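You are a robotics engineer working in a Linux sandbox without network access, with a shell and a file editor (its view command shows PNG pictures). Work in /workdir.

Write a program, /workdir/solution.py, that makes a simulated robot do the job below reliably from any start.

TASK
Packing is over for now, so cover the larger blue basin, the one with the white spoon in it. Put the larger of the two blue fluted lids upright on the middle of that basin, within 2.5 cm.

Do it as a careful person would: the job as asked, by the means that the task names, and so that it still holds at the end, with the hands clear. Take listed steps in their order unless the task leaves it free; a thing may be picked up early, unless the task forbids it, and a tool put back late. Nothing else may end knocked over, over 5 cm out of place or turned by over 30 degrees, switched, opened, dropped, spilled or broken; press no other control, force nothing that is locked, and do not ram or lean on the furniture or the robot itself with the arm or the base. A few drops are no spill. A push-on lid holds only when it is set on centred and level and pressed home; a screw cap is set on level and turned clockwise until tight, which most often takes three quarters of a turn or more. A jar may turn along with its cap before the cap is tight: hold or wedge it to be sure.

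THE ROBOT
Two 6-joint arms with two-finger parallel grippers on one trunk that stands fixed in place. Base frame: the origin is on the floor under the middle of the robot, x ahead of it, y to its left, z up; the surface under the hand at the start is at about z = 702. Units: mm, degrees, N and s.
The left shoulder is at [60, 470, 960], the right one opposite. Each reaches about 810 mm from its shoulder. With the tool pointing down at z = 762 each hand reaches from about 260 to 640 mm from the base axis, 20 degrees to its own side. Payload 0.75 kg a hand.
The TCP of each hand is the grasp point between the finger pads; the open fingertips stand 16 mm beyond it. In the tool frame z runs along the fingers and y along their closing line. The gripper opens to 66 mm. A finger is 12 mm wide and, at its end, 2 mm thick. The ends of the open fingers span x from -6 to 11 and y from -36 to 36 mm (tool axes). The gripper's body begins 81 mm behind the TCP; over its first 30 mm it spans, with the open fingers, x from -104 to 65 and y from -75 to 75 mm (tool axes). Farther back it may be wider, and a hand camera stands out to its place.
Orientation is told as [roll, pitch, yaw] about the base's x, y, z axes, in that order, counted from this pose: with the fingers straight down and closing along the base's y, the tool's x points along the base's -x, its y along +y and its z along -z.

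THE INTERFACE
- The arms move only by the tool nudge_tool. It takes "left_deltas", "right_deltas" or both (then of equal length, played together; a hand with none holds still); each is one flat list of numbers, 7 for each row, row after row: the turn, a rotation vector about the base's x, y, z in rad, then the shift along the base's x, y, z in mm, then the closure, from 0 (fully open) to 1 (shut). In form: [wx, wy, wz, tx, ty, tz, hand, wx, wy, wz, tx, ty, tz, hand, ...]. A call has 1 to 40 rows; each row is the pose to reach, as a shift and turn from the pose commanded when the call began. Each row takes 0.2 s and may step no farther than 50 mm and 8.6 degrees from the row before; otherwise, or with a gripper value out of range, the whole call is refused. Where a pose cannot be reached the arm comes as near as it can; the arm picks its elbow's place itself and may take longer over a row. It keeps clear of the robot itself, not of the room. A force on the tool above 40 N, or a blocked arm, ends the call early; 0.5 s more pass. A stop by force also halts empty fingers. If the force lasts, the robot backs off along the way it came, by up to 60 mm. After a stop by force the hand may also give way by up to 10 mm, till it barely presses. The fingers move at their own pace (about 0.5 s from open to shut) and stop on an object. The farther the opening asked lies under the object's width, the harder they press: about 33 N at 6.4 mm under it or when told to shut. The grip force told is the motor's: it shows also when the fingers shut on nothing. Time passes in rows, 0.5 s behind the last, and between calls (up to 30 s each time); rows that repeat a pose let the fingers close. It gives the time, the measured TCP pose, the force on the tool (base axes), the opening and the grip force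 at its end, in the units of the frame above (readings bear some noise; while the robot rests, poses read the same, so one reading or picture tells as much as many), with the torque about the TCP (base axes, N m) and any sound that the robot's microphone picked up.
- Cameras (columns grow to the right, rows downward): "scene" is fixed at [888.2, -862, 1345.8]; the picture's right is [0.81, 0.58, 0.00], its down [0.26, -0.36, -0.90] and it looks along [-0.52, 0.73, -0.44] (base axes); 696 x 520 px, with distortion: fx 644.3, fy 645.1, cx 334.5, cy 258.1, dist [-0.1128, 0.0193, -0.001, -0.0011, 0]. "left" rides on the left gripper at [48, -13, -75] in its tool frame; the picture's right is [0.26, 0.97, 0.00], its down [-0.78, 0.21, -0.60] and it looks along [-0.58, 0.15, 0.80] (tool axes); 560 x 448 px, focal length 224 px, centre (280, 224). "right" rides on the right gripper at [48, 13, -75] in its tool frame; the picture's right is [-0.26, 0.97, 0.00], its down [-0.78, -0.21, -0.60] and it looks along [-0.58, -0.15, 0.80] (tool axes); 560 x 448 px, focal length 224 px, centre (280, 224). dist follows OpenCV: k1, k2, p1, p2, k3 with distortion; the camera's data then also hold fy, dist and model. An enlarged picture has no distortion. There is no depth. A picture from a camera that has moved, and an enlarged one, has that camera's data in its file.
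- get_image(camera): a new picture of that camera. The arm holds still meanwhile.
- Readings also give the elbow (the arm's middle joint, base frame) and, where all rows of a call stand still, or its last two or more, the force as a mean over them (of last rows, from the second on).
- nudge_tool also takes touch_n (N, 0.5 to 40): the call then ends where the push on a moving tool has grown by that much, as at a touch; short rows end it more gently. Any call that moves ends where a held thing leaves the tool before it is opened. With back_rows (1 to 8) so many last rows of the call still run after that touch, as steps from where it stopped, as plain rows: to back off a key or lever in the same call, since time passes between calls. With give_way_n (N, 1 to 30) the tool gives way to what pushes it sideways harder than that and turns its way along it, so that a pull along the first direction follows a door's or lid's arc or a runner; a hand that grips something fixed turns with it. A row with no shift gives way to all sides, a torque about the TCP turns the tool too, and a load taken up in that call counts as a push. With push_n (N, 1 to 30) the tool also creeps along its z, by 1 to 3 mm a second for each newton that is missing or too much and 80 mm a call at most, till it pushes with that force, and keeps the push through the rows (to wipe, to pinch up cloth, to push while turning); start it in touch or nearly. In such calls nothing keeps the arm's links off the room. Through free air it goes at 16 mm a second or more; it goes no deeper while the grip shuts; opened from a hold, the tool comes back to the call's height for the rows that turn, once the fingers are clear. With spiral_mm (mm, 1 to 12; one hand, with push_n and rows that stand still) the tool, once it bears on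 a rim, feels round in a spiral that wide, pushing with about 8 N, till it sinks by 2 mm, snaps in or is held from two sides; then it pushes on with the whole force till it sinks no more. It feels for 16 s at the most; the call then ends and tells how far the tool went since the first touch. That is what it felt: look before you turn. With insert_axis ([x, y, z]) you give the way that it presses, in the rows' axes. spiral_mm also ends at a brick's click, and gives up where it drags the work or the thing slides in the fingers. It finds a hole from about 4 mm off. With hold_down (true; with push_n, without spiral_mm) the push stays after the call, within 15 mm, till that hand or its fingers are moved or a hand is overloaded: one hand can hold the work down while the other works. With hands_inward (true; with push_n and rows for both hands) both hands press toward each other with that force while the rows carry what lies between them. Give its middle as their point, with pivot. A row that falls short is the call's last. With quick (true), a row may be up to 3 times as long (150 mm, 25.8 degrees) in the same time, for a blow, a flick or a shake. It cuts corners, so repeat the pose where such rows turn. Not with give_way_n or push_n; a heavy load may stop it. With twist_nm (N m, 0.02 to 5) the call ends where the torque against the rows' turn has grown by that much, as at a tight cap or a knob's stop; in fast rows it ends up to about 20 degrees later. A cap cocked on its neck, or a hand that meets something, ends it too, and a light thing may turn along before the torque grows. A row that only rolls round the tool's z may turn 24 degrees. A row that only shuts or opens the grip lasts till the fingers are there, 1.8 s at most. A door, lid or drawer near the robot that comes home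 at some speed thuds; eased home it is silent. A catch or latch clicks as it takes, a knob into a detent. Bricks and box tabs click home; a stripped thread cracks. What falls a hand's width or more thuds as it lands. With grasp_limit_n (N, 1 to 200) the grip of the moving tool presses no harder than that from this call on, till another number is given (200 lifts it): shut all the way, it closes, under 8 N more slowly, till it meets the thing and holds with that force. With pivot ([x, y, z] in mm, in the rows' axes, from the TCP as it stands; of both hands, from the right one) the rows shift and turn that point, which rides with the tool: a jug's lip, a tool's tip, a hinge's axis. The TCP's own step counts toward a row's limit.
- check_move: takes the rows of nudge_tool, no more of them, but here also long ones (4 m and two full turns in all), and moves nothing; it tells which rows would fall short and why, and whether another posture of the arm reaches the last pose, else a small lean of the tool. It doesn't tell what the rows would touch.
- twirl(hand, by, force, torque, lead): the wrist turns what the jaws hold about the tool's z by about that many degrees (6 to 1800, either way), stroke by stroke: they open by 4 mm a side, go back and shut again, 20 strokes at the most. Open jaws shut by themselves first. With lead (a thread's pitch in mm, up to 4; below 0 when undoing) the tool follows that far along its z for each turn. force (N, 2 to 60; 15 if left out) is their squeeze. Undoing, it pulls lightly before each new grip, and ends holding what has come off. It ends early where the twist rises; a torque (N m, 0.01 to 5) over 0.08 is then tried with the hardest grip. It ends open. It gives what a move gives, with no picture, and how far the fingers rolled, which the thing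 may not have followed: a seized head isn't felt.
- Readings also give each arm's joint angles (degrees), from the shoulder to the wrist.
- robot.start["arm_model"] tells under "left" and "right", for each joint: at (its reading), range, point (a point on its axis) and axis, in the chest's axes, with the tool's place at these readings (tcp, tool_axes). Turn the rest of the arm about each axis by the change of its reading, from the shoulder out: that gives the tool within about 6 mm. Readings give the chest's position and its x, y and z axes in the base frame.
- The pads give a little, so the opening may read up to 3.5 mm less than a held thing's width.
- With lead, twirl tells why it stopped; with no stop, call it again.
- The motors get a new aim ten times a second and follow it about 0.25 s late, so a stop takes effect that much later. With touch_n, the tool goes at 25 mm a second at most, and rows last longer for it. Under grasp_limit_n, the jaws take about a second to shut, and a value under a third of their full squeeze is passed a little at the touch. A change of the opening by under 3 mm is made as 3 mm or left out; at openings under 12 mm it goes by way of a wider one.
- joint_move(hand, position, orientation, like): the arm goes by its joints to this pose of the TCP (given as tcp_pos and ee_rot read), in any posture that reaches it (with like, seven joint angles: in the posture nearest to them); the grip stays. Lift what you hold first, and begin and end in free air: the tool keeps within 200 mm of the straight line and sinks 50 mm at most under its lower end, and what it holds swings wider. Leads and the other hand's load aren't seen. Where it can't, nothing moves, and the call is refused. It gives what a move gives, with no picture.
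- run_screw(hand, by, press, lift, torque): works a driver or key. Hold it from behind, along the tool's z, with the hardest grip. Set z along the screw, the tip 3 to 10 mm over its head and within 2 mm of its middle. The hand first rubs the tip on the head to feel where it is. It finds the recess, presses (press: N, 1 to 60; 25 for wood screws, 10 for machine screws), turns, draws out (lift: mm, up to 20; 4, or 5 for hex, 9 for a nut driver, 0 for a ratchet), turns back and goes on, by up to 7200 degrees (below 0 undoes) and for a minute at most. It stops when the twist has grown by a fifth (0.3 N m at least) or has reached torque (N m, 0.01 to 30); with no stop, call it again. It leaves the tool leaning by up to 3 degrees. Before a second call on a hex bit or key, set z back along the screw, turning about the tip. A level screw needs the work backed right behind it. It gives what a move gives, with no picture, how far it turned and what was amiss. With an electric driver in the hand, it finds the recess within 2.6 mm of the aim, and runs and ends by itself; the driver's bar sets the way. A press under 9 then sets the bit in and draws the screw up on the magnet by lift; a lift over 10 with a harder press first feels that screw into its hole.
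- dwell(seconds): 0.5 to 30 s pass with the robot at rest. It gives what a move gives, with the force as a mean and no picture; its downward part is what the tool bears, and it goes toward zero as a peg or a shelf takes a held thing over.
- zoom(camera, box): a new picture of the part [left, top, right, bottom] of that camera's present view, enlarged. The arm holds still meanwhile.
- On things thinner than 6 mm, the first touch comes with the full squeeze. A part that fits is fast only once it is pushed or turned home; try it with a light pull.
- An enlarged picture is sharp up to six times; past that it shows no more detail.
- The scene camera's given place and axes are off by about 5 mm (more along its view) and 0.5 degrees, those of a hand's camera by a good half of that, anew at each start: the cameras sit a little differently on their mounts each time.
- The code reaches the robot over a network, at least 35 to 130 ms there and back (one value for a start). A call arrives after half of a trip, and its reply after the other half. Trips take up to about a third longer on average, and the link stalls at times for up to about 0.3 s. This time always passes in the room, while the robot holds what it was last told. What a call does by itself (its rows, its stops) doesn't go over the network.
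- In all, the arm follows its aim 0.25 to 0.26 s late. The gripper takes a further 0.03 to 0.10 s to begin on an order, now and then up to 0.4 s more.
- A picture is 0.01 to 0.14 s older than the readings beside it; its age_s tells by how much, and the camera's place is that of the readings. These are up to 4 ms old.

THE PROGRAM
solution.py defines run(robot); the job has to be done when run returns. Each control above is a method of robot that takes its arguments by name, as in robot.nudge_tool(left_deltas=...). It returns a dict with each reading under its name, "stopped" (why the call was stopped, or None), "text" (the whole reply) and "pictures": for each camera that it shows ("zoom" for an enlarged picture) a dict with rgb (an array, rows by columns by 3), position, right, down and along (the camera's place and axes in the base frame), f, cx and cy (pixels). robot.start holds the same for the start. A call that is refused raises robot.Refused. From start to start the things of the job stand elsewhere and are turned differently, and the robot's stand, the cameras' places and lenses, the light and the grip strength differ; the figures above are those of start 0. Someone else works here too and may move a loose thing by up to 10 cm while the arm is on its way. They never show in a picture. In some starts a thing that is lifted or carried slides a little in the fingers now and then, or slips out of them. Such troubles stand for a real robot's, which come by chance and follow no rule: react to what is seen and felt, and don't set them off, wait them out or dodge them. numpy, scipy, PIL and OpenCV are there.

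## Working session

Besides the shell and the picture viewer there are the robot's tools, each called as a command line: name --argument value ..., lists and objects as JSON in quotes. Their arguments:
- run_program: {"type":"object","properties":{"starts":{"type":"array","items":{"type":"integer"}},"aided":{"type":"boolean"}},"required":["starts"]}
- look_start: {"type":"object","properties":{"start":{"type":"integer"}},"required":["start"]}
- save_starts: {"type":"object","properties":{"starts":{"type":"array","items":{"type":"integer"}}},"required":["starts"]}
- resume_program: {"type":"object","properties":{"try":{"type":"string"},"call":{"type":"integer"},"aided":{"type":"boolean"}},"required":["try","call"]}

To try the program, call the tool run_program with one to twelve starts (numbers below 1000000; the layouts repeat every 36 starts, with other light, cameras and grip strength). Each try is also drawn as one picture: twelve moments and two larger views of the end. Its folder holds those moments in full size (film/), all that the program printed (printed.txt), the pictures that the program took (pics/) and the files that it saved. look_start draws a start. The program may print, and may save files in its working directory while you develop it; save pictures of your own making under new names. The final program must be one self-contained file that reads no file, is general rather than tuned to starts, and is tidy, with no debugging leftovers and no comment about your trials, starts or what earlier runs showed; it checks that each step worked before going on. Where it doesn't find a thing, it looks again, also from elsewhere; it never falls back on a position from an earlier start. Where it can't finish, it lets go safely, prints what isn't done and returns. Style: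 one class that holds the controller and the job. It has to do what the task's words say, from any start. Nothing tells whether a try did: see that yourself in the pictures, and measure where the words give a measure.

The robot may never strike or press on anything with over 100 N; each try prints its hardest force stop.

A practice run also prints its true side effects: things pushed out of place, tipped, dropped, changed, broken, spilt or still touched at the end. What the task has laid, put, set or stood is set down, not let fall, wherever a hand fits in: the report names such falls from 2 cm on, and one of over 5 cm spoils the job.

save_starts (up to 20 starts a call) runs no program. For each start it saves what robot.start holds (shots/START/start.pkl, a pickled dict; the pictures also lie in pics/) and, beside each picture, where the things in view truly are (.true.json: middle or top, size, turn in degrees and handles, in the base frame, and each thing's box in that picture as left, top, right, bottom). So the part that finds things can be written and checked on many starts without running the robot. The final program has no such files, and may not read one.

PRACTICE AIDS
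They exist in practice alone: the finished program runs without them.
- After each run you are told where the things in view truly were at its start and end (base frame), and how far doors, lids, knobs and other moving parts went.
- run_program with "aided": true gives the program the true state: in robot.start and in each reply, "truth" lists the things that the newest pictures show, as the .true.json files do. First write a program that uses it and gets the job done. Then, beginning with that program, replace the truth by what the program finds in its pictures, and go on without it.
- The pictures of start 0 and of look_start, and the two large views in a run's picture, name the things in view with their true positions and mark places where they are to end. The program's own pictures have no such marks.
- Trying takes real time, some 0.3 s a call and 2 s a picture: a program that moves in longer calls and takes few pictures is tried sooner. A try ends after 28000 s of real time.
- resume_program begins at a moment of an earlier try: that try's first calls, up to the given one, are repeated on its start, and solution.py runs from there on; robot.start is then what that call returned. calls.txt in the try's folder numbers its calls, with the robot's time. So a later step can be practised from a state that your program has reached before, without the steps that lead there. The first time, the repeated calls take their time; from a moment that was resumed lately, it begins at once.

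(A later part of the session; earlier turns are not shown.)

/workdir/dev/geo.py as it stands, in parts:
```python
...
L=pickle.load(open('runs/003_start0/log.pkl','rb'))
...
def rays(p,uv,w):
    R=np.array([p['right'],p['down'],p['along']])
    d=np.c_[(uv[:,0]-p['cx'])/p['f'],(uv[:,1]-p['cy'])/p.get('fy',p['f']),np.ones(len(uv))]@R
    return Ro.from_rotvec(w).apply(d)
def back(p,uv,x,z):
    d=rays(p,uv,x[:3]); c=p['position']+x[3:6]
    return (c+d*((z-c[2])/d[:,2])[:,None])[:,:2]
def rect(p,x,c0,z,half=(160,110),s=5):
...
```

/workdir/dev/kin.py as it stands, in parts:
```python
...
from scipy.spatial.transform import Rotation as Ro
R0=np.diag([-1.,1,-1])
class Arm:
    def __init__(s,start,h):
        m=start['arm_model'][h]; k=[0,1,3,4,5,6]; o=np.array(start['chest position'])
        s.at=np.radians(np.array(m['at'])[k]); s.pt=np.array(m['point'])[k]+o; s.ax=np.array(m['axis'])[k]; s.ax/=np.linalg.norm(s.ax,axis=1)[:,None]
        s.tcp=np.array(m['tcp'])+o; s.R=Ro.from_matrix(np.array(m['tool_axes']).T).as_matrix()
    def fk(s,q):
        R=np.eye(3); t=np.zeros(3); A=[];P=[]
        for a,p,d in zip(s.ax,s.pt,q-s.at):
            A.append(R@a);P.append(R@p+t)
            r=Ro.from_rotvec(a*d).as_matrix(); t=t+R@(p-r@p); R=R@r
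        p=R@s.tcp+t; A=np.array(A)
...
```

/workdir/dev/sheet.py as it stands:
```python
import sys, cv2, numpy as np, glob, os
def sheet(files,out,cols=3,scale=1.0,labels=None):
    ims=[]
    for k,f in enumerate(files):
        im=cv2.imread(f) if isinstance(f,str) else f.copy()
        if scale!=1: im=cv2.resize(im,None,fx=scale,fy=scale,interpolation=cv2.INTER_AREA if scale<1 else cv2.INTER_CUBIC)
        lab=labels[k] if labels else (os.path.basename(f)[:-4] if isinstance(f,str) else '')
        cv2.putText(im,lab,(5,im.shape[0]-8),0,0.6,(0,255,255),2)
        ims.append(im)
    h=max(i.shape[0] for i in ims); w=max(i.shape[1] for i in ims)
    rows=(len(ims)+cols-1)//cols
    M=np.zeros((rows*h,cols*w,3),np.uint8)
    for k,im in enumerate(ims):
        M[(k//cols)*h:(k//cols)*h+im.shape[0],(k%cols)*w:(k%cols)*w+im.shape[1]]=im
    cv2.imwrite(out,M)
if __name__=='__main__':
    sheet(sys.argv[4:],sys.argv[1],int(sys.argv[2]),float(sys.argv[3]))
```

View /workdir/dev/m0.png

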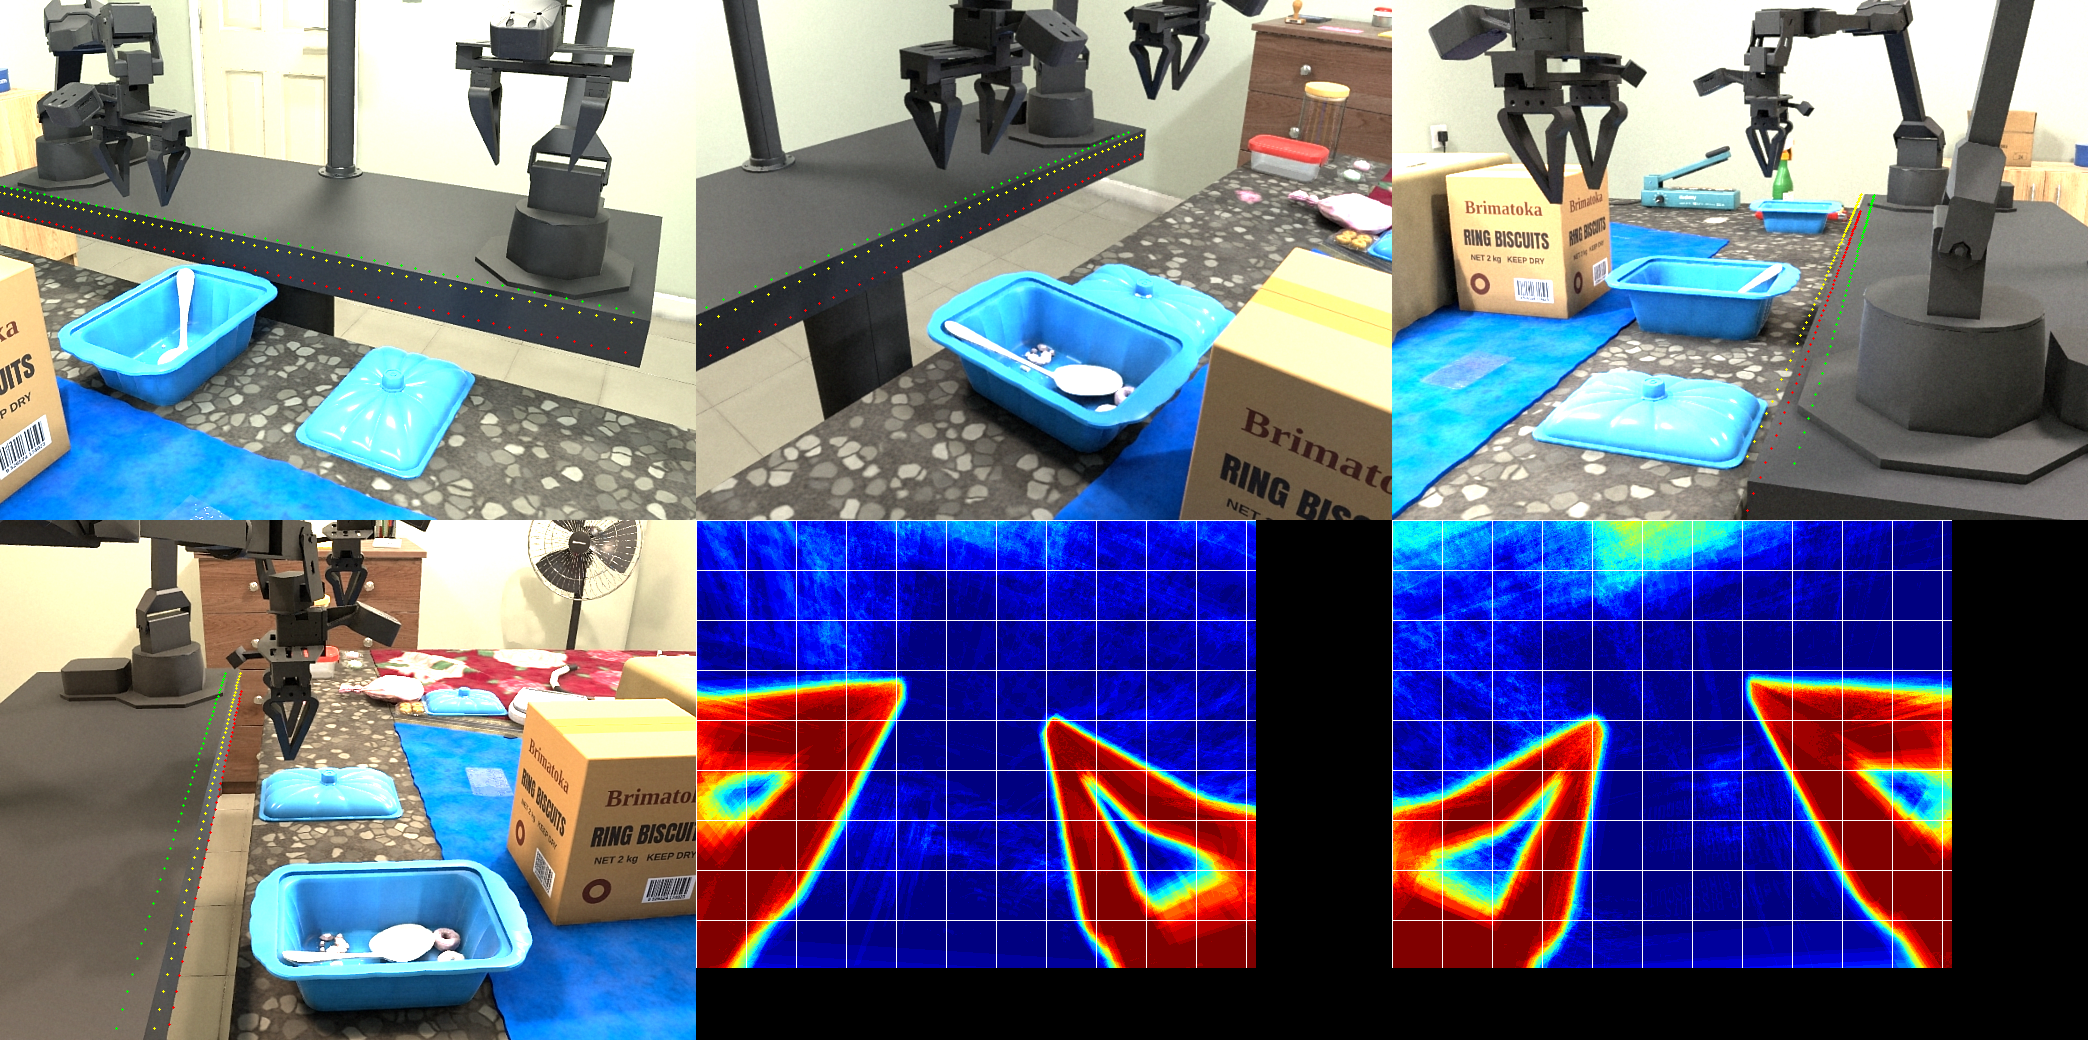

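```bash
cd /workdir; cat > dev/geo3.py <<'E'
import pickle, numpy as np, cv2, sys
sys.path.insert(0,'dev')
from geo import *
from sheet import sheet
import matplotlib
E
cat > dev/geo3.py <<'E'
import pickle, numpy as np, cv2, sys
sys.path.insert(0,'dev')
from geo import *
from sheet import sheet
p=L[10][1]['pictures']['zoom']; c=np.load('dev/bc.npy'); c0=np.array([390,-127.])
x0=np.load('dev/bx.npy')
def pts(x,c):
    q=back(p,c,x,785)-c0; q2=back(p,c,x,781)-c0
    eye=(p['position']+x[3:6])[:2]-c0
    near=(q[:,1]<-85)&(np.abs(q[:,0])<112)
    return np.where(near[:,None],q2,q)
def sym(x):
    q=pts(x,c[::5]); a=pts(x,c); t=cKDTree(a)
    return np.r_[t.query(q*[1,-1])[0],t.query(q*[-1,1])[0],30*(np.ptp(a[:,0])-293)]
r=least_squares(sym,x0,loss='cauchy',f_scale=.5,x_scale=[.01]*3+[1]*3)
print(np.degrees(r.x[:3]),r.x[3:],np.median(r.fun))
q=pts(r.x,c); print(np.ptp(q,axis=0))
a=np.abs(q); ang=np.degrees(np.arctan2(a[:,1],a[:,0])); rad=np.linalg.norm(a,axis=1)
g=np.arange(0,90.1,.5); rr_=np.array([np.median(rad[np.abs(ang-t)<.4]) for t in g])
P=np.c_[rr_*np.cos(np.radians(g)),rr_*np.sin(np.radians(g))]
ap=cv2.approxPolyDP(P.astype('f4')[:,None],0.25,False)[:,0]
print(len(ap),[tuple(round(float(v),1) for v in u) for u in ap])
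im=rect(p,r.x,c0,785).astype(float)[...,1]
s=5
for nm,prof,half in (('x',im[500:600].mean(0),160),('y',im[:,700:900].mean(1)[::-1],110)):
    gr=np.abs(np.gradient(cv2.GaussianBlur(prof[None],(0,0),1.5)[0]))
    print(nm,[(round(i/s-half,1),round(gr[i],1)) for i in range(1,len(gr)-1) if gr[i]>gr[i-1] and gr[i]>gr[i+1] and gr[i]>2 and abs(i/s-half)>60])
ims=[]
for f in ('032_left','036_left','028_left','016_right'):
    im=cv2.imread(f'runs/003_start0/pics/{f}.png')
    if 'right' in f: im=im[:,::-1]
    ims.append(cv2.resize(np.clip(im[130:280,130:430].astype(int)*2,0,255).astype('u1'),None,fx=3,fy=3,interpolation=cv2.INTER_CUBIC))
sheet(ims,'dev/m0.png',2)
E
python3 dev/geo3.py
```

```text
[1.48798679 0.78066961 0.64751165] [  21.79439429  106.16832146 -370.18826856] 8.23530405054312e-05
[0.08995516 0.05816346]
2 [(0.0, 0.0), (0.0, 0.0)]
x [(-155.2, np.float64(2.3))]
y [(104.0, np.float64(3.5)), (106.0, np.float64(3.6))]
```

View /workdir/dev/m0.png

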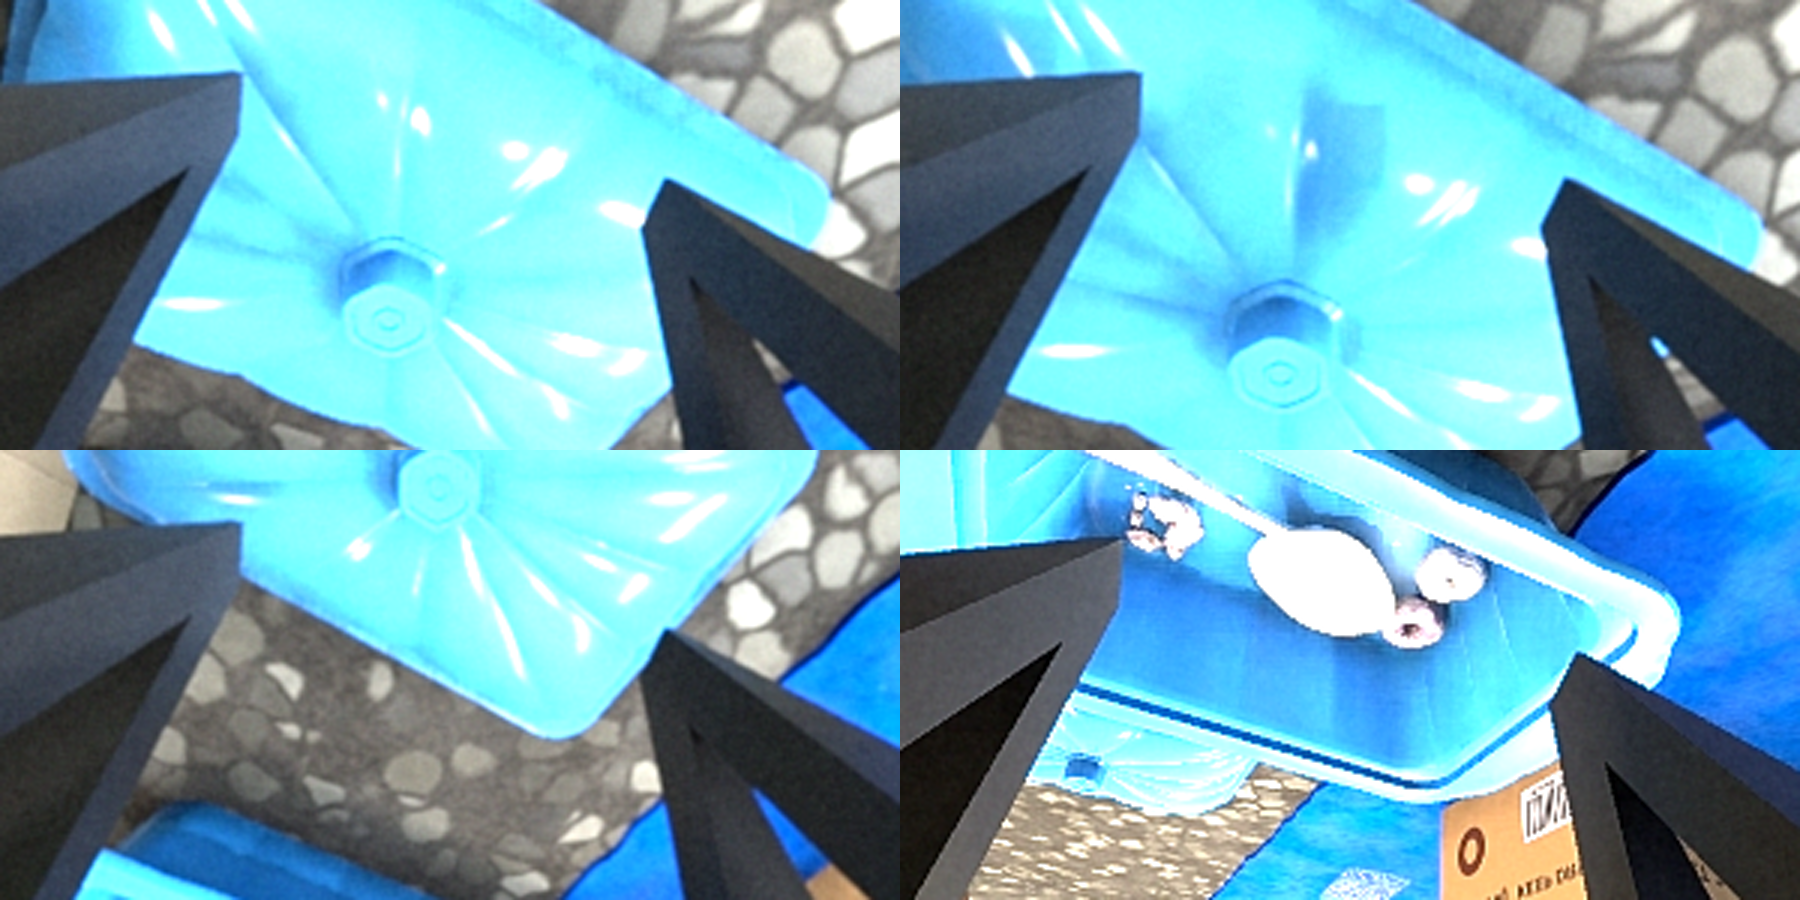

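```bash
cd /workdir; python3 - <<'E'
import re
s=open('dev/geo3.py').read()
s=s.replace("return np.r_[t.query(q*[1,-1])[0],t.query(q*[-1,1])[0],30*(np.ptp(a[:,0])-293)]","k=293/np.ptp(a[:,0]); return np.r_[k*t.query(q*[1,-1])[0],k*t.query(q*[-1,1])[0],(np.ptp(a[:,0])-293)]")
s=s[:s.index('ims=[]')]
s+='''
R0=np.diag([-1.,1,-1])
p=L[31][1]['pictures']['left']; r=L[30][1]
Rt=Ro.from_euler('xyz',r['left_ee_rot'],degrees=True).as_matrix()@R0
o=Rt.T@(p['position']-r['left_tcp_pos']); print(o,r['left_opening'])
uv=np.array([(130,158.3),(210.3,154),(209.7,174.3),(165.7,262.7),(415.7,220),(352,189.7),(344,206.7),(356.7,274)])
d=rays(p,uv,np.zeros(3))@Rt
print(np.round(o+d*((16-o[2])/d[:,2])[:,None],1))
y=np.array([-33]*4+[33]*4)
print(np.round(o+d*((y-o[1])/d[:,1])[:,None],1))
'''
open('dev/geo3.py','w').write(s)
E
python3 dev/geo3.py | sed 's/np.float64//g'
```

```text
[1.84102016 0.50804532 0.77646985] [ 1.73368761  0.38942724 -7.22998735] 0.1440693023679567
[293.00412415 189.44186861]
25 [(144.6, 0.0), (146.3, 10.2), (146.0, 19.2), (144.7, 26.8), (142.6, 34.2), (142.4, 44.9), (141.3, 51.4), (140.0, 56.6), (137.8, 61.4), (128.4, 74.1), (123.8, 82.0), (120.3, 85.8), (115.0, 89.8), (108.5, 92.7), (102.3, 93.8), (98.5, 93.5), (90.7, 93.9), (82.4, 93.1), (76.8, 93.1), (61.1, 94.1), (48.2, 94.5), (35.2, 94.1), (24.1, 93.2), (7.4, 94.4), (0.0, 94.4)]
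x [(-155.2, (2.2)), (-145.6, (15.4)), (-117.4, (13.5)), (-115.8, (3.7)), (-112.4, (3.1)), (-108.4, (6.0)), (-62.6, (5.1)), (70.6, (2.2)), (107.8, (5.0)), (115.0, (7.3)), (117.4, (14.2)), (145.2, (12.6))]
y [(-94.8, (8.5)), (-93.6, (14.1)), (-80.2, (7.4)), (-72.8, (2.7)), (-69.8, (4.2)), (-67.8, (2.2)), (69.8, (6.3)), (76.4, (11.4)), (79.4, (16.6)), (93.8, (14.3)), (104.0, (2.6)), (106.0, (2.6))]
[ 48.5603     -13.57586703 -74.88746957] 66.0
[[  0.  -65.3  16. ]
 [ 10.4 -33.2  16. ]
 [  1.3 -32.7  16. ]
 [-61.  -53.3  16. ]
 [  2.9  68.4  16. ]
 [ 10.3  30.3  16. ]
 [  1.   30.6  16. ]
 [-41.5  58.3  16. ]]
[[ 30.3 -33.  -40.7]
 [ 10.7 -33.   15.3]
 [  0.6 -33.   17.3]
 [ -5.  -33.  -30.5]
 [ 22.6  33.  -23.3]
 [  7.9  33.   21.7]
 [ -1.7  33.   21. ]
 [ -9.8  33.  -16. ]]
```

```bash
cd /workdir; mkdir -p src; cat > src/a_head.py <<'E'
"""Cover the large blue basin with the large fluted lid.

Lid and basin are found by their colour and then measured by fitting their known outlines to the
edges in a hand camera's picture. All fine moves are made relative to such a measurement, since the
arm's own readings are off by millimetres and degrees. Lengths are in mm, poses are 4 x 4 matrices.
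"""
from types import SimpleNamespace

import cv2
import numpy as np
from scipy.spatial.transform import Rotation

E
cat > src/b_geom.py <<'E'
TABLE_Z = 702.0
UP = np.array([0.0, 0.0, 1.0])

# ---------------------------------------------------------------------------------------- poses


def frame(position=(0, 0, 0), rotation=None):
    pose = np.eye(4)
    pose[:3, 3] = position
    if rotation is not None:
        pose[:3, :3] = rotation
    return pose


def turn(vector):
    return Rotation.from_rotvec(np.array(vector, float)).as_matrix()


def turn_between(start, end):
    """The rotation vector that takes one pose's axes to another's."""
    return Rotation.from_matrix(end[:3, :3] @ start[:3, :3].T).as_rotvec()


def level_pose(x, y, z, yaw):
    return frame((x, y, z), turn(UP * yaw))


def shifted(pose, shift):
    return frame(shift) @ pose


def place(pose, points):
    return points @ pose[:3, :3].T + pose[:3, 3]


def yaw_of(pose):
    return np.arctan2(pose[1, 0], pose[0, 0])


def tilt_of(pose):
    return np.degrees(np.arccos(np.clip(pose[2, 2], -1, 1)))


def unit(vectors):
    return vectors / np.maximum(np.linalg.norm(vectors, axis=-1, keepdims=True), 1e-9)


# --------------------------------------------------------------------------------------- shapes
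# A thing's frame has its origin under the middle of its foot and x along its length.

LID_HALF = (116.0, 78.0)
FLANGE_Z = 3.5
DOME_HALF = (109.5, 71.0)
DOME = [(1.0, 3.5), (0.97, 11), (0.9, 20), (0.8, 27.5), (0.7, 31.5), (0.55, 34.5)]  # scale, height
GROOVE = [(0.3, 31), (0.45, 31.5), (0.63, 29.5), (0.72, 27), (0.81, 23), (0.9, 16)]
GROOVE_ENDS = [(108.5, 19), (101, 64), (28, 70)]
KNOB_TOP = 48.0
KNOB_WIDTH = 23.0  # across the flats of the hexagon, two of which face the lid's long sides
RIM_Z = 83.0
RIM_QUARTER = [(144.6, 0), (146.3, 10.2), (146.0, 19.2), (144.7, 26.8), (142.6, 34.2), (142.4, 44.9),
               (141.3, 51.4), (140.0, 56.6), (137.8, 61.4), (128.4, 74.1), (123.8, 82.0), (120.3, 85.8),
               (115.0, 89.8), (108.5, 92.7), (102.3, 93.8), (90.7, 93.9), (79.0, 93.0), (61.1, 94.1),
               (48.2, 94.5), (35.2, 94.1), (24.1, 93.2), (7.4, 94.4), (0, 94.4)]
RECESS_HALF = (117.4, 79.7)
BASIN_FOOT_HALF = (92.0, 60.0)


def rounded_quarter(half, radius):
    angles = np.linspace(0, np.pi / 2, 10)
    arc = np.array(half) - radius + radius * np.c_[np.cos(angles), np.sin(angles)]
    return np.vstack([(half[0], 0), arc, (0, half[1])])


def along(line, count):
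    """Evenly spaced points on a polyline, and its direction at each."""
    line = np.array(line, float)
    run = np.r_[0, np.cumsum(np.linalg.norm(np.diff(line, axis=0), axis=1))]
    stations = (np.arange(count) + 0.5) / count * run[-1]

    def at(distance):
        return np.stack([np.interp(distance, run, column) for column in line.T], 1)

    return at(stations), unit(at(stations + 1) - at(stations - 1))


def ring(quarter, z, count):
    """Points and anticlockwise directions of a level outline given by its first quadrant."""
    q = np.array(quarter, float)
    loop = np.vstack([q, q[-2::-1] * (-1, 1), -q[1:], q[-2::-1] * (1, -1)])
    return along(np.c_[loop, np.full(len(loop), z)], count)


def hexagon(width, z, count):
    angles = np.radians(np.arange(7) * 60)
    return along(np.c_[width / 3 ** 0.5 * np.c_[np.cos(angles), np.sin(angles)], np.full(7, z)], count)


def make_shape(name, outline, thickness, creases, body):
    """The outline is the thing's outer edge; creases are the fainter edges within it."""
    parts = [outline] + creases
    points = np.vstack([part[0] for part in parts])
    return SimpleNamespace(name=name, points=points, directions=np.vstack([part[1] for part in parts]),
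                           outer=np.arange(len(points)) < len(outline[0]), thickness=thickness,
                           body=np.vstack(body))


def lid_shape():
    flange, dome = rounded_quarter(LID_HALF, 18.5), rounded_quarter(DOME_HALF, 20)
    grooves = [along([(sx * x * scale, sy * y * scale, z) for scale, z in GROOVE], 6)
               for x, y in GROOVE_ENDS for sx in (1, -1) for sy in (1, -1)]
    creases = grooves + [ring(dome, FLANGE_Z, 60), hexagon(KNOB_WIDTH - 0.5, KNOB_TOP - 0.5, 18)]
    body = [ring(flange, 0, 20)[0]] + [ring(dome * scale, z, 12)[0] for scale, z in DOME[2::2]]
    return make_shape("lid", ring(flange, FLANGE_Z, 180), FLANGE_Z, creases, body)


def basin_shape():
    recess = ring(rounded_quarter(RECESS_HALF, 19), RIM_Z, 100)
    body = [ring(RIM_QUARTER, RIM_Z, 24)[0], ring(rounded_quarter(BASIN_FOOT_HALF, 20), 0, 16)[0]]
    return make_shape("basin", ring(RIM_QUARTER, RIM_Z, 200), 4.0, [recess], body)


LID, BASIN = lid_shape(), basin_shape()


def box_distance(points, half, radius):
    """Signed level distance of points from a rounded rectangle about the origin."""
    beyond = np.abs(points[..., :2]) - half + radius
    return np.linalg.norm(np.maximum(beyond, 0), axis=-1) + np.minimum(beyond.max(-1), 0) - radius


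def behind_lid(lid, points, eye, margin=0.0):
    """Which of the points does a lid at this pose hide from the eye?"""
    inverse = np.linalg.inv(lid)
    points, eye = place(inverse, points), place(inverse, eye)
    slices = [(LID_HALF, 18.5, 0.0), (LID_HALF, 18.5, FLANGE_Z), ((12, 12), 12, 40), ((12, 12), 12, KNOB_TOP)]
    slices += [(np.array(DOME_HALF) * scale, 20 * scale, z) for scale, z in DOME[1:]]
    hidden = np.zeros(len(points), bool)
    for half, radius, z in slices:
        share = (z - points[:, 2]) / (eye[2] - points[:, 2])
        crossing = points + share[:, None] * (eye - points)
        hidden |= (z > points[:, 2] + 6 * (margin == 0)) & (box_distance(crossing, half, radius) < margin)
    return hidden


E
cat > src/c_vision.py <<'E'
# --------------------------------------------------------------------------------------- vision

# Where the fingers show in the left hand's camera, with a margin; the right one's is mirrored.
FINGERS_OPEN = [[(0, 148), (222, 143), (222, 186), (128, 385), (70, 448), (0, 448)],
                [(349, 180), (336, 208), (368, 400), (392, 448), (560, 448), (560, 268), (490, 252)]]
FINGERS_SHUT = [[(0, 448), (0, 260), (40, 180), (80, 160), (268, 152), (310, 168), (420, 195), (500, 225),
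                 (560, 330), (560, 448)]]


def ramp(values, low, high):
    return np.clip((values - low) / (high - low), 0, 1)


def blueness(rgb):
    """How much each pixel looks like the light blue plastic, and unlike the deep blue cloth."""
    red, green, blue = rgb.transpose(2, 0, 1)
    hue = (green - red) / np.maximum(blue - red, 1)
    strength = ramp((blue - red) / (blue + 10), 0.22, 0.38) * ramp(blue, 30, 50)
    counts, bins = np.histogram(hue[(strength > 0.9) & (blue > 70)], np.arange(0.48, 0.66, 0.02))
    parting = np.clip(bins[counts.argmax()] - 0.08, 0.44, 0.51)
    return strength * ramp(hue, parting - 0.03, parting + 0.03) * ramp(-hue, -0.95, -0.85)


def make_view(picture, covered=()):
    """A picture made ready for measuring; covered lists polygons in which nothing can be seen."""
    lens = np.array([[picture["f"], 0, picture["cx"] - 0.5],
                     [0, picture.get("fy", picture["f"]), picture["cy"] - 0.5], [0, 0, 1]])
    rgb = np.ascontiguousarray(picture["rgb"], np.float32)
    if picture.get("dist") is not None:
        rgb = cv2.undistort(rgb, lens, np.array(picture["dist"], float))
    rgb = cv2.GaussianBlur(rgb, (0, 0), 0.7)
    clear = np.ones(rgb.shape[:2], np.float32)
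    for polygon in covered:
        cv2.fillPoly(clear, [np.array(polygon, np.int32)], 0)
    axes = Rotation.from_matrix(np.array([picture["right"], picture["down"], picture["along"]]).T).as_matrix()
    return SimpleNamespace(pose=frame(picture["position"], axes), lens=lens, rgb=rgb, clear=clear,
                           blue=blueness(rgb).astype(np.float32))


def project(view, points):
    seen = (points - view.pose[:3, 3]) @ view.pose[:3, :3] @ view.lens.T
    return seen[..., :2] / np.maximum(seen[..., 2:], 1)


def sample(image, pixels, outside=0.0):
    """The image's values at an array of pixel places."""
    flat = np.clip(pixels, -99, 9999).astype(np.float32).reshape(-1, 2)
    padded = np.resize(flat, (-(-len(flat) // 256) or 1, 256, 2))
    values = cv2.remap(image, padded, None, cv2.INTER_LINEAR, borderValue=outside)
    return values.reshape((-1,) + image.shape[2:])[:len(flat)].reshape(pixels.shape[:-1] + image.shape[2:])


def whiteness(rgb):
    return ramp(rgb.min(-1), 95, 125) * ramp(rgb.min(-1) / np.maximum(rgb.max(-1), 1), 0.6, 0.72)


def pose_grid(xs, ys, z, yaws):
    x, y, yaw = (axis.ravel() for axis in np.meshgrid(xs, ys, yaws))
    poses = np.tile(np.eye(4), (len(x), 1, 1))
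    poses[:, :3, :3] = turn(yaw[:, None] * UP)
    poses[:, :3, 3] = np.c_[x, y, np.full(len(x), z)]
    return poses


def place_all(poses, points):
    return points @ poses[:, :3, :3].transpose(0, 2, 1) + poses[:, None, :3, 3]


def silhouette_scores(view, shape, poses, inner, outer):
    """How well the shape's silhouette fills a blue patch of the picture, for each pose (0 to 1)."""
    angles = np.linspace(0, 2 * np.pi, 24, endpoint=False)
    rays = np.c_[np.cos(angles), np.sin(angles)].astype(np.float32)
    pixels = project(view, place_all(poses, shape.body)).astype(np.float32)
    middle = (pixels.max(1, keepdims=True) + pixels.min(1, keepdims=True)) / 2
    extent = ((pixels - middle) @ rays.T).max(1)
    border = (extent[:, None] / np.maximum(rays @ rays.T, 1e-3)).min(2)[..., None] * rays
    core, edge = (sample(inner, middle + share * border, 0.5) for share in (0.5, 0.88))
    beyond = sample(outer, middle + 1.13 * border, 0.5)
    return (edge * (1 - beyond)).mean(1) * core.mean(1) ** 0.5


def search_table(view, shape, area, other=None, count=2):
    """The likeliest level poses of the shape on the table, as (score, pose), the best first.

    area is (x from, x to, y from, y to); other is (shape, pose) of a thing to be disregarded.
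    """
    red, _, blue = view.rgb.transpose(2, 0, 1)
    known = view.clear * ~((red > 80) & (blue < 0.6 * red))  # cardboard may stand in the way
    if other is not None:
        hull = cv2.convexHull(project(view, place(other[1], other[0].body)).clip(-9999, 9999).astype(np.int32))
        cv2.fillConvexPoly(known, hull, 0)
    outer = cv2.blur(view.blue * known + 0.5 * (1 - known), (5, 5))
    inner = outer if shape is LID else np.maximum(outer, 0.8 * whiteness(view.rgb) * known)
    poses = pose_grid(np.arange(area[0], area[1], 16), np.arange(area[2], area[3], 16), TABLE_Z,
                      np.radians(np.arange(-90, 90, 15)))
    spots = project(view, place_all(poses, (shape.body[::4] + shape.body.mean(0)) / 2))
    poses = poses[(sample(inner, spots, 0.5).mean(1) > 0.55) & (sample(outer, spots).max(1) > 0.7)]
    scores = silhouette_scores(view, shape, poses, inner, outer) if len(poses) else np.zeros(0)
    found = []
    while len(found) < count and scores.any():
        best = poses[scores.argmax()]
        steps = np.arange(-12, 13, 4)
        near = pose_grid(best[0, 3] + steps, best[1, 3] + steps, TABLE_Z, yaw_of(best) + np.radians(steps))
        finer = silhouette_scores(view, shape, near, inner, outer)
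        found.append((finer.max(), near[finer.argmax()]))
        scores[np.linalg.norm(poses[:, :2, 3] - best[:2, 3], axis=1) < 100] = 0
    return sorted(found, key=lambda entry: -entry[0])


def image_normals(view, points, directions):
    pixels = project(view, points)
    way = unit(project(view, points + directions) - pixels)
    return pixels, np.stack([-way[..., 1], way[..., 0]], -1)


def visible_edges(view, shape, pose, lid=None):
    """The shape's edge points that the view should show, with their directions and kind."""
    eye = view.pose[:3, 3]
    points, directions = place(pose, shape.points), shape.directions @ pose[:3, :3].T
    facing = ((eye - points) * np.cross(directions, pose[:3, 2])).sum(1) > 0
    points = points - np.outer(facing & shape.outer, shape.thickness * pose[:3, 2])
    shown = sample(view.clear, project(view, points)) > 0.99
    if shape is LID:
        shown &= ~behind_lid(pose, points, eye) | (facing & shape.outer)
    elif lid is not None:
        shown &= ~behind_lid(lid, points, eye, margin=2.5)
    return points[shown], directions[shown], shape.outer[shown]


def strongest_steps(strength, offsets):
    """Offset and height of each row's peak, between samples."""
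    index = strength[:, 1:-1].argmax(1) + 1
    before, peak, after = (strength[np.arange(len(index)), index + step] for step in (-1, 0, 1))
    between = 0.5 * (after - before) / np.maximum(2 * peak - before - after, 1e-6)
    return offsets[index] + np.clip(between, -1, 1) * (offsets[1] - offsets[0]), peak


def find_edges(view, pixels, normals, outer, reach):
    """How far along each normal the picture's edge lies, and a weight for how distinct it is."""
    offsets = np.arange(-reach - 3, reach + 3.1, 0.5)
    lines = pixels[:, None] + offsets[:, None] * normals[:, None]
    side = normals[:, None, ::-1] * (1, -1)
    colour = sum(sample(view.rgb, lines + step * side) for step in (-1, 0, 1)) / 3
    blue, clear = sample(view.blue, lines), sample(view.clear, lines) > 0.99
    step = np.linalg.norm(colour[:, 7:-3] - colour[:, 3:-7], axis=2) * clear[:, :-10] * clear[:, 10:]
    inside, outside = blue[:, :-10], blue[:, 10:]
    fitting = np.where(outer[:, None], inside * (1 - 0.6 * outside), inside * outside)
    offsets = offsets[5:-5]
    rough, _ = strongest_steps(step * fitting * np.exp(-0.3 * (offsets / reach) ** 2), offsets)
    offset, height = strongest_steps(step * (np.abs(offsets - rough[:, None]) < 1.6), offsets)
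    suits = fitting[np.arange(len(rough)), np.abs(offsets - rough[:, None]).argmin(1)] > 0.2
    return offset, suits * np.where(outer, ramp(height, 6, 50), 0.5 * ramp(height, 5, 25))


def fit_edges(view, shape, guess, reach=24, doubt=(30, 6), lid=None, creases=2.5):
    """Refine a pose until the shape's edges lie on the picture's.

    reach is how far off the edges may be (pixels), doubt how far the guess may be (mm, degrees),
    lid the pose of a lid in the way. Creases count once the search is no wider than that many pixels.
    """
    pose = guess.copy()
    prior = np.diag(np.repeat([1 / doubt[0], 1 / np.radians(doubt[1])], 3) ** 2)
    result = SimpleNamespace(pose=pose, share=0.0, count=0, spread=np.inf, inner=0.0)
    for width in np.maximum(reach * 0.65 ** np.arange(9), 2).round():
        points, directions, outer = visible_edges(view, shape, pose, lid)
        if outer.sum() < 12:
            return result
        pixels, normals = image_normals(view, points, directions)
        offset, weight = find_edges(view, pixels, normals, outer, width)
        weight *= outer | (width <= creases)
        targets, local = pixels + offset[:, None] * normals, place(np.linalg.inv(pose), points)
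        for tolerance in np.maximum(width * np.array([0.6, 0.3, 0.15]), 0.6):
            points = place(pose, local)
            pixels = project(view, points)
            error = ((targets - pixels) * normals).sum(1)
            slope = np.stack([((project(view, points + 0.01 * axis) - pixels) * normals).sum(1) * 100
                              for axis in np.eye(3)], 1)
            jacobian = np.hstack([slope, np.cross(points - pose[:3, 3], slope)])
            trust = weight / (1 + (error / tolerance) ** 2) ** 2
            normal = jacobian.T @ (jacobian * trust[:, None]) + prior
            back = np.r_[guess[:3, 3] - pose[:3, 3], turn_between(pose, guess)]
            step = np.linalg.solve(normal, jacobian.T @ (trust * error) + prior @ back)
            pose = frame(pose[:3, 3] + step[:3], turn(step[3:]) @ pose[:3, :3])
    agree = (np.abs(error) < 1.0) & (weight > 0.05)
    spread = np.sqrt(np.linalg.eigvalsh(np.linalg.inv(normal)[:3, :3])[-1])
    return SimpleNamespace(pose=pose, share=agree[outer].mean(), count=int(agree[outer].sum()), spread=spread,
                           inner=agree[~outer].sum() / max((~outer).sum(), 10))


E
cat > dev/vis.py <<'E'
import pickle, json, sys, time
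sys.path.insert(0,'/workdir/dev')
exec(open('/workdir/src/a_head.py').read()+open('/workdir/src/b_geom.py').read()+open('/workdir/src/c_vision.py').read())
from sheet import sheet
np.set_printoptions(precision=1,suppress=True,linewidth=200)
def truth(i):
    th={}
    for c in ['scene','left','right']:
        for t in json.load(open(f'/workdir/shots/{i}/pics/000_{c}.true.json'))['things']: th.setdefault(t['name'],t)
    return th
def fingers(c,opening=66):
    if c not in('left','right'): return ()
    P=FINGERS_OPEN if opening>55 else FINGERS_SHUT
    return [[(x if c=='left' else 559-x,y) for x,y in p] for p in P]
def draw(view,items,s=2,lid=None):
    im=cv2.resize(np.clip(view.rgb[:,:,::-1]*(0.75+0.35*view.clear[...,None]),0,255).astype('u1'),None,fx=s,fy=s,interpolation=cv2.INTER_CUBIC)
    for shape,pose in items:
        P,D,o=visible_edges(view,shape,pose,lid)
        for u,k in zip(project(view,P),o):
            cv2.circle(im,tuple(int(round(a*16)) for a in (u+.5)*s-.5),14,((0,255,255) if shape is LID else (0,0,255)) if k else (255,0,255),-1,cv2.LINE_AA,4)
    return im
E
cat > dev/t1.py <<'E'
from vis import *
AREA=(200,720,-850,850)
for i in range(36):
    s=pickle.load(open(f'/workdir/shots/{i}/start.pkl','rb')); T=truth(i)
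    l=np.array(T['large fluted lid']['centre'][:2]); b=np.array(T['large serving basin']['centre'][:2])
    out=f'{i:2d} '; t0=time.time()
    for c in ('scene','left','right'):
        v=make_view(s['pictures'][c],fingers(c))
        B=search_table(v,BASIN,AREA)
        Lr=search_table(v,LID,AREA,(BASIN,B[0][1]) if B and B[0][0]>0.55 else None)
        f=lambda X,t:' '.join(f'{sc:.2f}/{np.linalg.norm(p[:2,3]-t):3.0f}' for sc,p in X).ljust(17)
        out+=f'| {c[0]} B {f(B,b)} L {f(Lr,l)} '
    print(out,f'{time.time()-t0:.1f}s')
E
cd dev; python3 t1.py
```

```text
 0 | s B 0.57/103 0.49/926 L 0.50/176 0.42/679 | l B 0.30/234 0.28/295 L 0.67/ 41 0.34/320 | r B 0.54/ 21 0.43/106 L 0.51/353 0.42/302  2.4s
 1 | s B 0.92/ 15 0.41/617 L 0.99/ 11 0.37/889 | l B 0.40/175 0.34/ 36 L 0.82/ 33 0.43/297 | r B 0.45/ 97 0.27/ 69 L 0.43/301 0.31/296  1.7s
 2 | s B 0.81/ 22 0.63/742 L 0.99/ 17 0.31/1146 | l B 0.34/323 0.30/434 L 0.80/ 42 0.31/498 | r B 0.69/ 23 0.32/118 L 0.32/ 78 0.26/ 37  1.1s
 3 | s B 0.56/ 28 0.43/456 L 0.96/ 10 0.32/ 92 | l B 0.32/364 0.29/480 L 0.69/ 17 0.35/ 77 | r B 0.88/  8 0.34/408 L 0.47/  7 0.45/1044  0.9s
 4 | s B 0.50/ 53 0.38/131 L 0.64/ 17 0.58/234 | l B 0.49/325 0.38/ 46 L 0.96/ 21 0.46/393 | r B 0.55/ 21 0.37/ 68 L 0.49/375 0.44/943  0.9s
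 5 | s B 0.92/ 11 0.49/607 L 0.96/  3 0.48/1013 | l B 0.36/ 22 0.32/316 L 0.90/ 23 0.44/375 | r B 0.82/  9 0.32/370 L 0.39/ 94 0.25/ 27  0.9s
 6 | s B 0.75/ 21 0.47/202 L 0.95/ 25 0.34/ 95 | l B 0.43/ 69 0.42/195 L 0.86/ 17 0.49/348 | r B 0.59/ 14 0.40/129 L 0.47/ 28 0.36/803  1.0s
 7 | s B 0.58/ 23 0.47/130 L 0.51/  9 0.27/ 85 | l B 0.42/177 0.35/ 32 L 0.86/  8 0.37/356 | r B 0.57/  8 0.39/151 L 0.54/ 43 0.39/287  0.8s
 8 | s B 0.63/130 0.54/ 39 L 0.55/224 0.26/253 | l B 0.33/668 0.29/296 L 0.72/  4 0.30/444 | r B 0.65/ 28 0.37/151 L 0.33/ 61 0.26/423  0.8s
 9 | s B 0.80/ 12 0.57/783 L 0.84/ 10 0.39/1162 | l B 0.38/711 0.38/699 L 0.63/ 33 0.45/487 | r B 0.73/ 14 0.33/143 L 0.36/ 37 0.27/416  0.9s
10 | s B 0.95/ 17 0.53/649 L 0.96/ 13 0.47/979 | l B 0.37/242 0.36/ 18 L 0.87/ 12 0.41/322 | r B 0.73/ 27 0.36/588 L 0.56/890 0.44/ 70  1.2s
11 | s B 0.70/ 23 0.42/505 L 0.99/ 19 0.28/432 | l B 0.32/201 0.32/ 82 L 0.61/ 29 0.32/328 | r B 0.52/ 32 0.40/506 L 0.49/779 0.45/241  0.9s
12 | s B 0.60/ 31 0.48/189 L 0.94/ 18 0.31/ 90 | l B 0.40/200 0.29/144 L 0.77/ 25 0.29/238 | r B 0.51/125 0.50/  2 L 0.51/ 32 0.49/235  0.9s
13 | s B 0.70/ 10 0.56/115 L 0.80/  9 0.27/104 | l B 0.44/331 0.36/335 L 0.68/ 15 0.46/321 | r B 0.81/ 15 0.35/286 L 0.49/ 42 0.44/972  1.0s
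14 | s B 0.60/ 15 0.45/206 L 0.97/  8 0.36/1090 | l B 0.39/623 0.33/240 L 0.66/ 83 0.45/493 | r B 0.51/  9 0.29/105 L 0.47/219 0.41/ 94  1.1s
15 | s B 0.77/ 19 0.43/235 L 0.96/ 17 0.29/ 93 | l B 0.38/186 0.32/ 42 L 0.77/ 31 0.40/283 | r B 0.65/ 15 0.47/ 79 L 0.52/ 57 0.28/115  0.9s
16 | s B 0.64/ 12 0.43/148 L 0.80/ 28 0.33/ 93 | l B 0.52/ 59 0.47/419 L 0.86/ 37 0.53/378 | r B 0.56/  7 0.53/ 94 L 0.41/465 0.27/557  0.9s
17 | s B 0.79/ 10 0.47/829 L 0.96/ 10 0.38/1131 | l B 0.35/680 0.29/225 L 0.62/ 57 0.39/449 | r B 0.67/ 16 0.31/260 L 0.46/  6 0.26/ 84  1.0s
18 | s B 0.62/  8 0.37/371 L 0.89/  4 0.36/1102 | l B 0.41/ 57 0.41/201 L 0.82/ 18 0.51/258 | r B 0.49/  6 0.28/ 87 L 0.47/242 0.39/144  0.9s
19 | s B 0.83/  4 0.50/904 L 0.97/  1 0.51/582 | l B 0.33/363 0.31/ 63 L 0.73/ 33 0.36/456 | r B 0.77/ 22 0.34/ 73 L 0.39/ 32 0.26/114  1.3s
20 | s B 0.60/305 0.40/ 56 L 0.60/  6 0.45/558 | l B 0.48/1019 0.43/929 L 0.35/834 0.26/594 | r B 0.60/ 18 0.39/119 L 0.58/ 25 0.27/138  0.9s
21 | s B 0.72/124 0.65/ 22 L 0.45/787 0.38/240 | l B 0.29/255 0.26/236 L 0.73/ 21 0.31/312 | r B 0.52/ 86 0.32/564 L 0.52/868 0.45/248  1.1s
22 | s B 0.45/201 0.45/ 40 L 0.99/ 20 0.36/222 | l B 0.48/ 69 0.41/174 L 0.74/ 20 0.55/315 | r B 0.39/128 0.31/ 57 L 0.41/270 0.36/165  0.8s
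23 | s B 0.63/ 17 0.45/125 L 0.73/ 17 0.25/ 71 | l B 0.34/211 0.31/309 L 0.74/ 22 0.36/243 | r B 0.61/ 16 0.40/100 L 0.50/ 79 0.39/913  0.9s
24 | s B 0.71/ 23 0.41/232 L 0.98/ 13 0.27/1154 | l B 0.29/ 79 0.28/198 L 0.65/  7 0.32/438 | r B 0.67/ 12 0.38/ 72 L 0.33/ 74 0.28/ 53  1.0s
25 | s B 0.74/ 22 0.47/317 L 1.00/ 10 0.23/ 86 | l B 0.42/705 0.37/682 L 0.72/ 22 0.48/508 | r B 0.57/ 68 0.39/ 33 L 0.28/352 0.23/ 16  0.8s
26 | s B 0.64/ 83 0.37/167 L 0.42/185 0.35/ 18 | l B 0.33/303 0.30/ 54 L 0.82/ 21 0.36/312 | r B 0.80/ 32 0.33/657 L 0.48/1009 0.44/ 64  0.8s
27 | s B 0.49/ 45 0.42/112 L 0.99/  9 0.36/259 | l B 0.32/704 0.26/282 L 0.49/ 61 0.35/ 17 | r B 0.51/ 19 0.36/ 85 L 0.49/ 39 0.47/272  0.8s
28 | s B 0.83/ 17 0.72/667 L 0.99/  9 0.41/1136 | l B 0.57/568 0.41/599 L 0.40/ 40 0.29/435 | r B 0.76/ 21 0.41/343 L 0.49/ 32 0.37/1156  1.1s
29 | s B 0.56/ 74 0.44/191 L 0.40/245 0.27/288 | l B 0.30/306 0.24/761 L 0.64/ 66 0.26/ 46 | r B 0.77/ 15 0.34/318 L 0.54/ 19 0.26/ 83  0.7s
30 | s B 0.49/204 0.47/ 38 L 0.99/  9 0.39/422 | l B 0.42/164 0.39/ 30 L 0.84/ 16 0.46/244 | r B 0.49/  2 0.34/536 L 0.51/ 26 0.48/760  0.9s
31 | s B 0.64/ 75 0.35/216 L 0.71/ 17 0.23/121 | l B 0.41/221 0.39/ 16 L 0.90/ 30 0.45/256 | r B 0.54/ 63 0.38/522 L 0.56/759 0.52/223  0.9s
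32 | s B 0.44/ 30 0.43/ 88 L 0.81/  7 0.48/206 | l B 0.37/180 0.30/ 18 L 0.74/ 24 0.35/296 | r B 0.38/489 0.37/ 28 L 0.56/779 0.31/ 51  0.8s
33 | s B 0.44/235 0.39/ 49 L 0.65/ 43 0.28/246 | l B 0.42/604 0.41/644 L 0.64/ 77 0.42/433 | r B 0.61/  4 0.43/ 95 L 0.22/364 0.20/265  0.8s
34 | s B 0.60/ 13 0.43/252 L 0.99/  8 0.29/105 | l B 0.48/ 50 0.41/105 L 0.96/ 37 0.49/321 | r B 0.52/ 47 0.31/106 L 0.48/314 0.41/ 76  0.8s
35 | s B 0.87/  7 0.56/589 L 0.90/ 10 0.43/1039 | l B 0.41/432 0.29/ 45 L 0.94/  4 0.41/439 | r B 0.82/ 10 0.37/143 L 0.49/ 40 0.42/1071  1.0s
```

```bash
cd /workdir/dev; cat > t2.py <<'E'
from vis import *
out=[]
for i,c in [(0,'scene'),(4,'scene'),(8,'scene'),(21,'scene'),(29,'scene'),(32,'right')]:
    s=pickle.load(open(f'/workdir/shots/{i}/start.pkl','rb')); T=truth(i)
    v=make_view(s['pictures'][c],fingers(c))
    b=T['large serving basin']['centre']; P=level_pose(b[0],b[1],702,0)
    im=np.clip(v.rgb[:,:,::-1]*1.3,0,255).astype('u1').copy()
    for u in project(v,place(P,BASIN.body)): cv2.circle(im,tuple(int(a) for a in u),2,(0,255,255),-1)
    out+=[im,cv2.cvtColor((v.blue*255).astype('u1'),cv2.COLOR_GRAY2BGR)]
sheet(out,'m0.png',4,0.65)
E
python3 t2.py
```

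```text
(no output)
```

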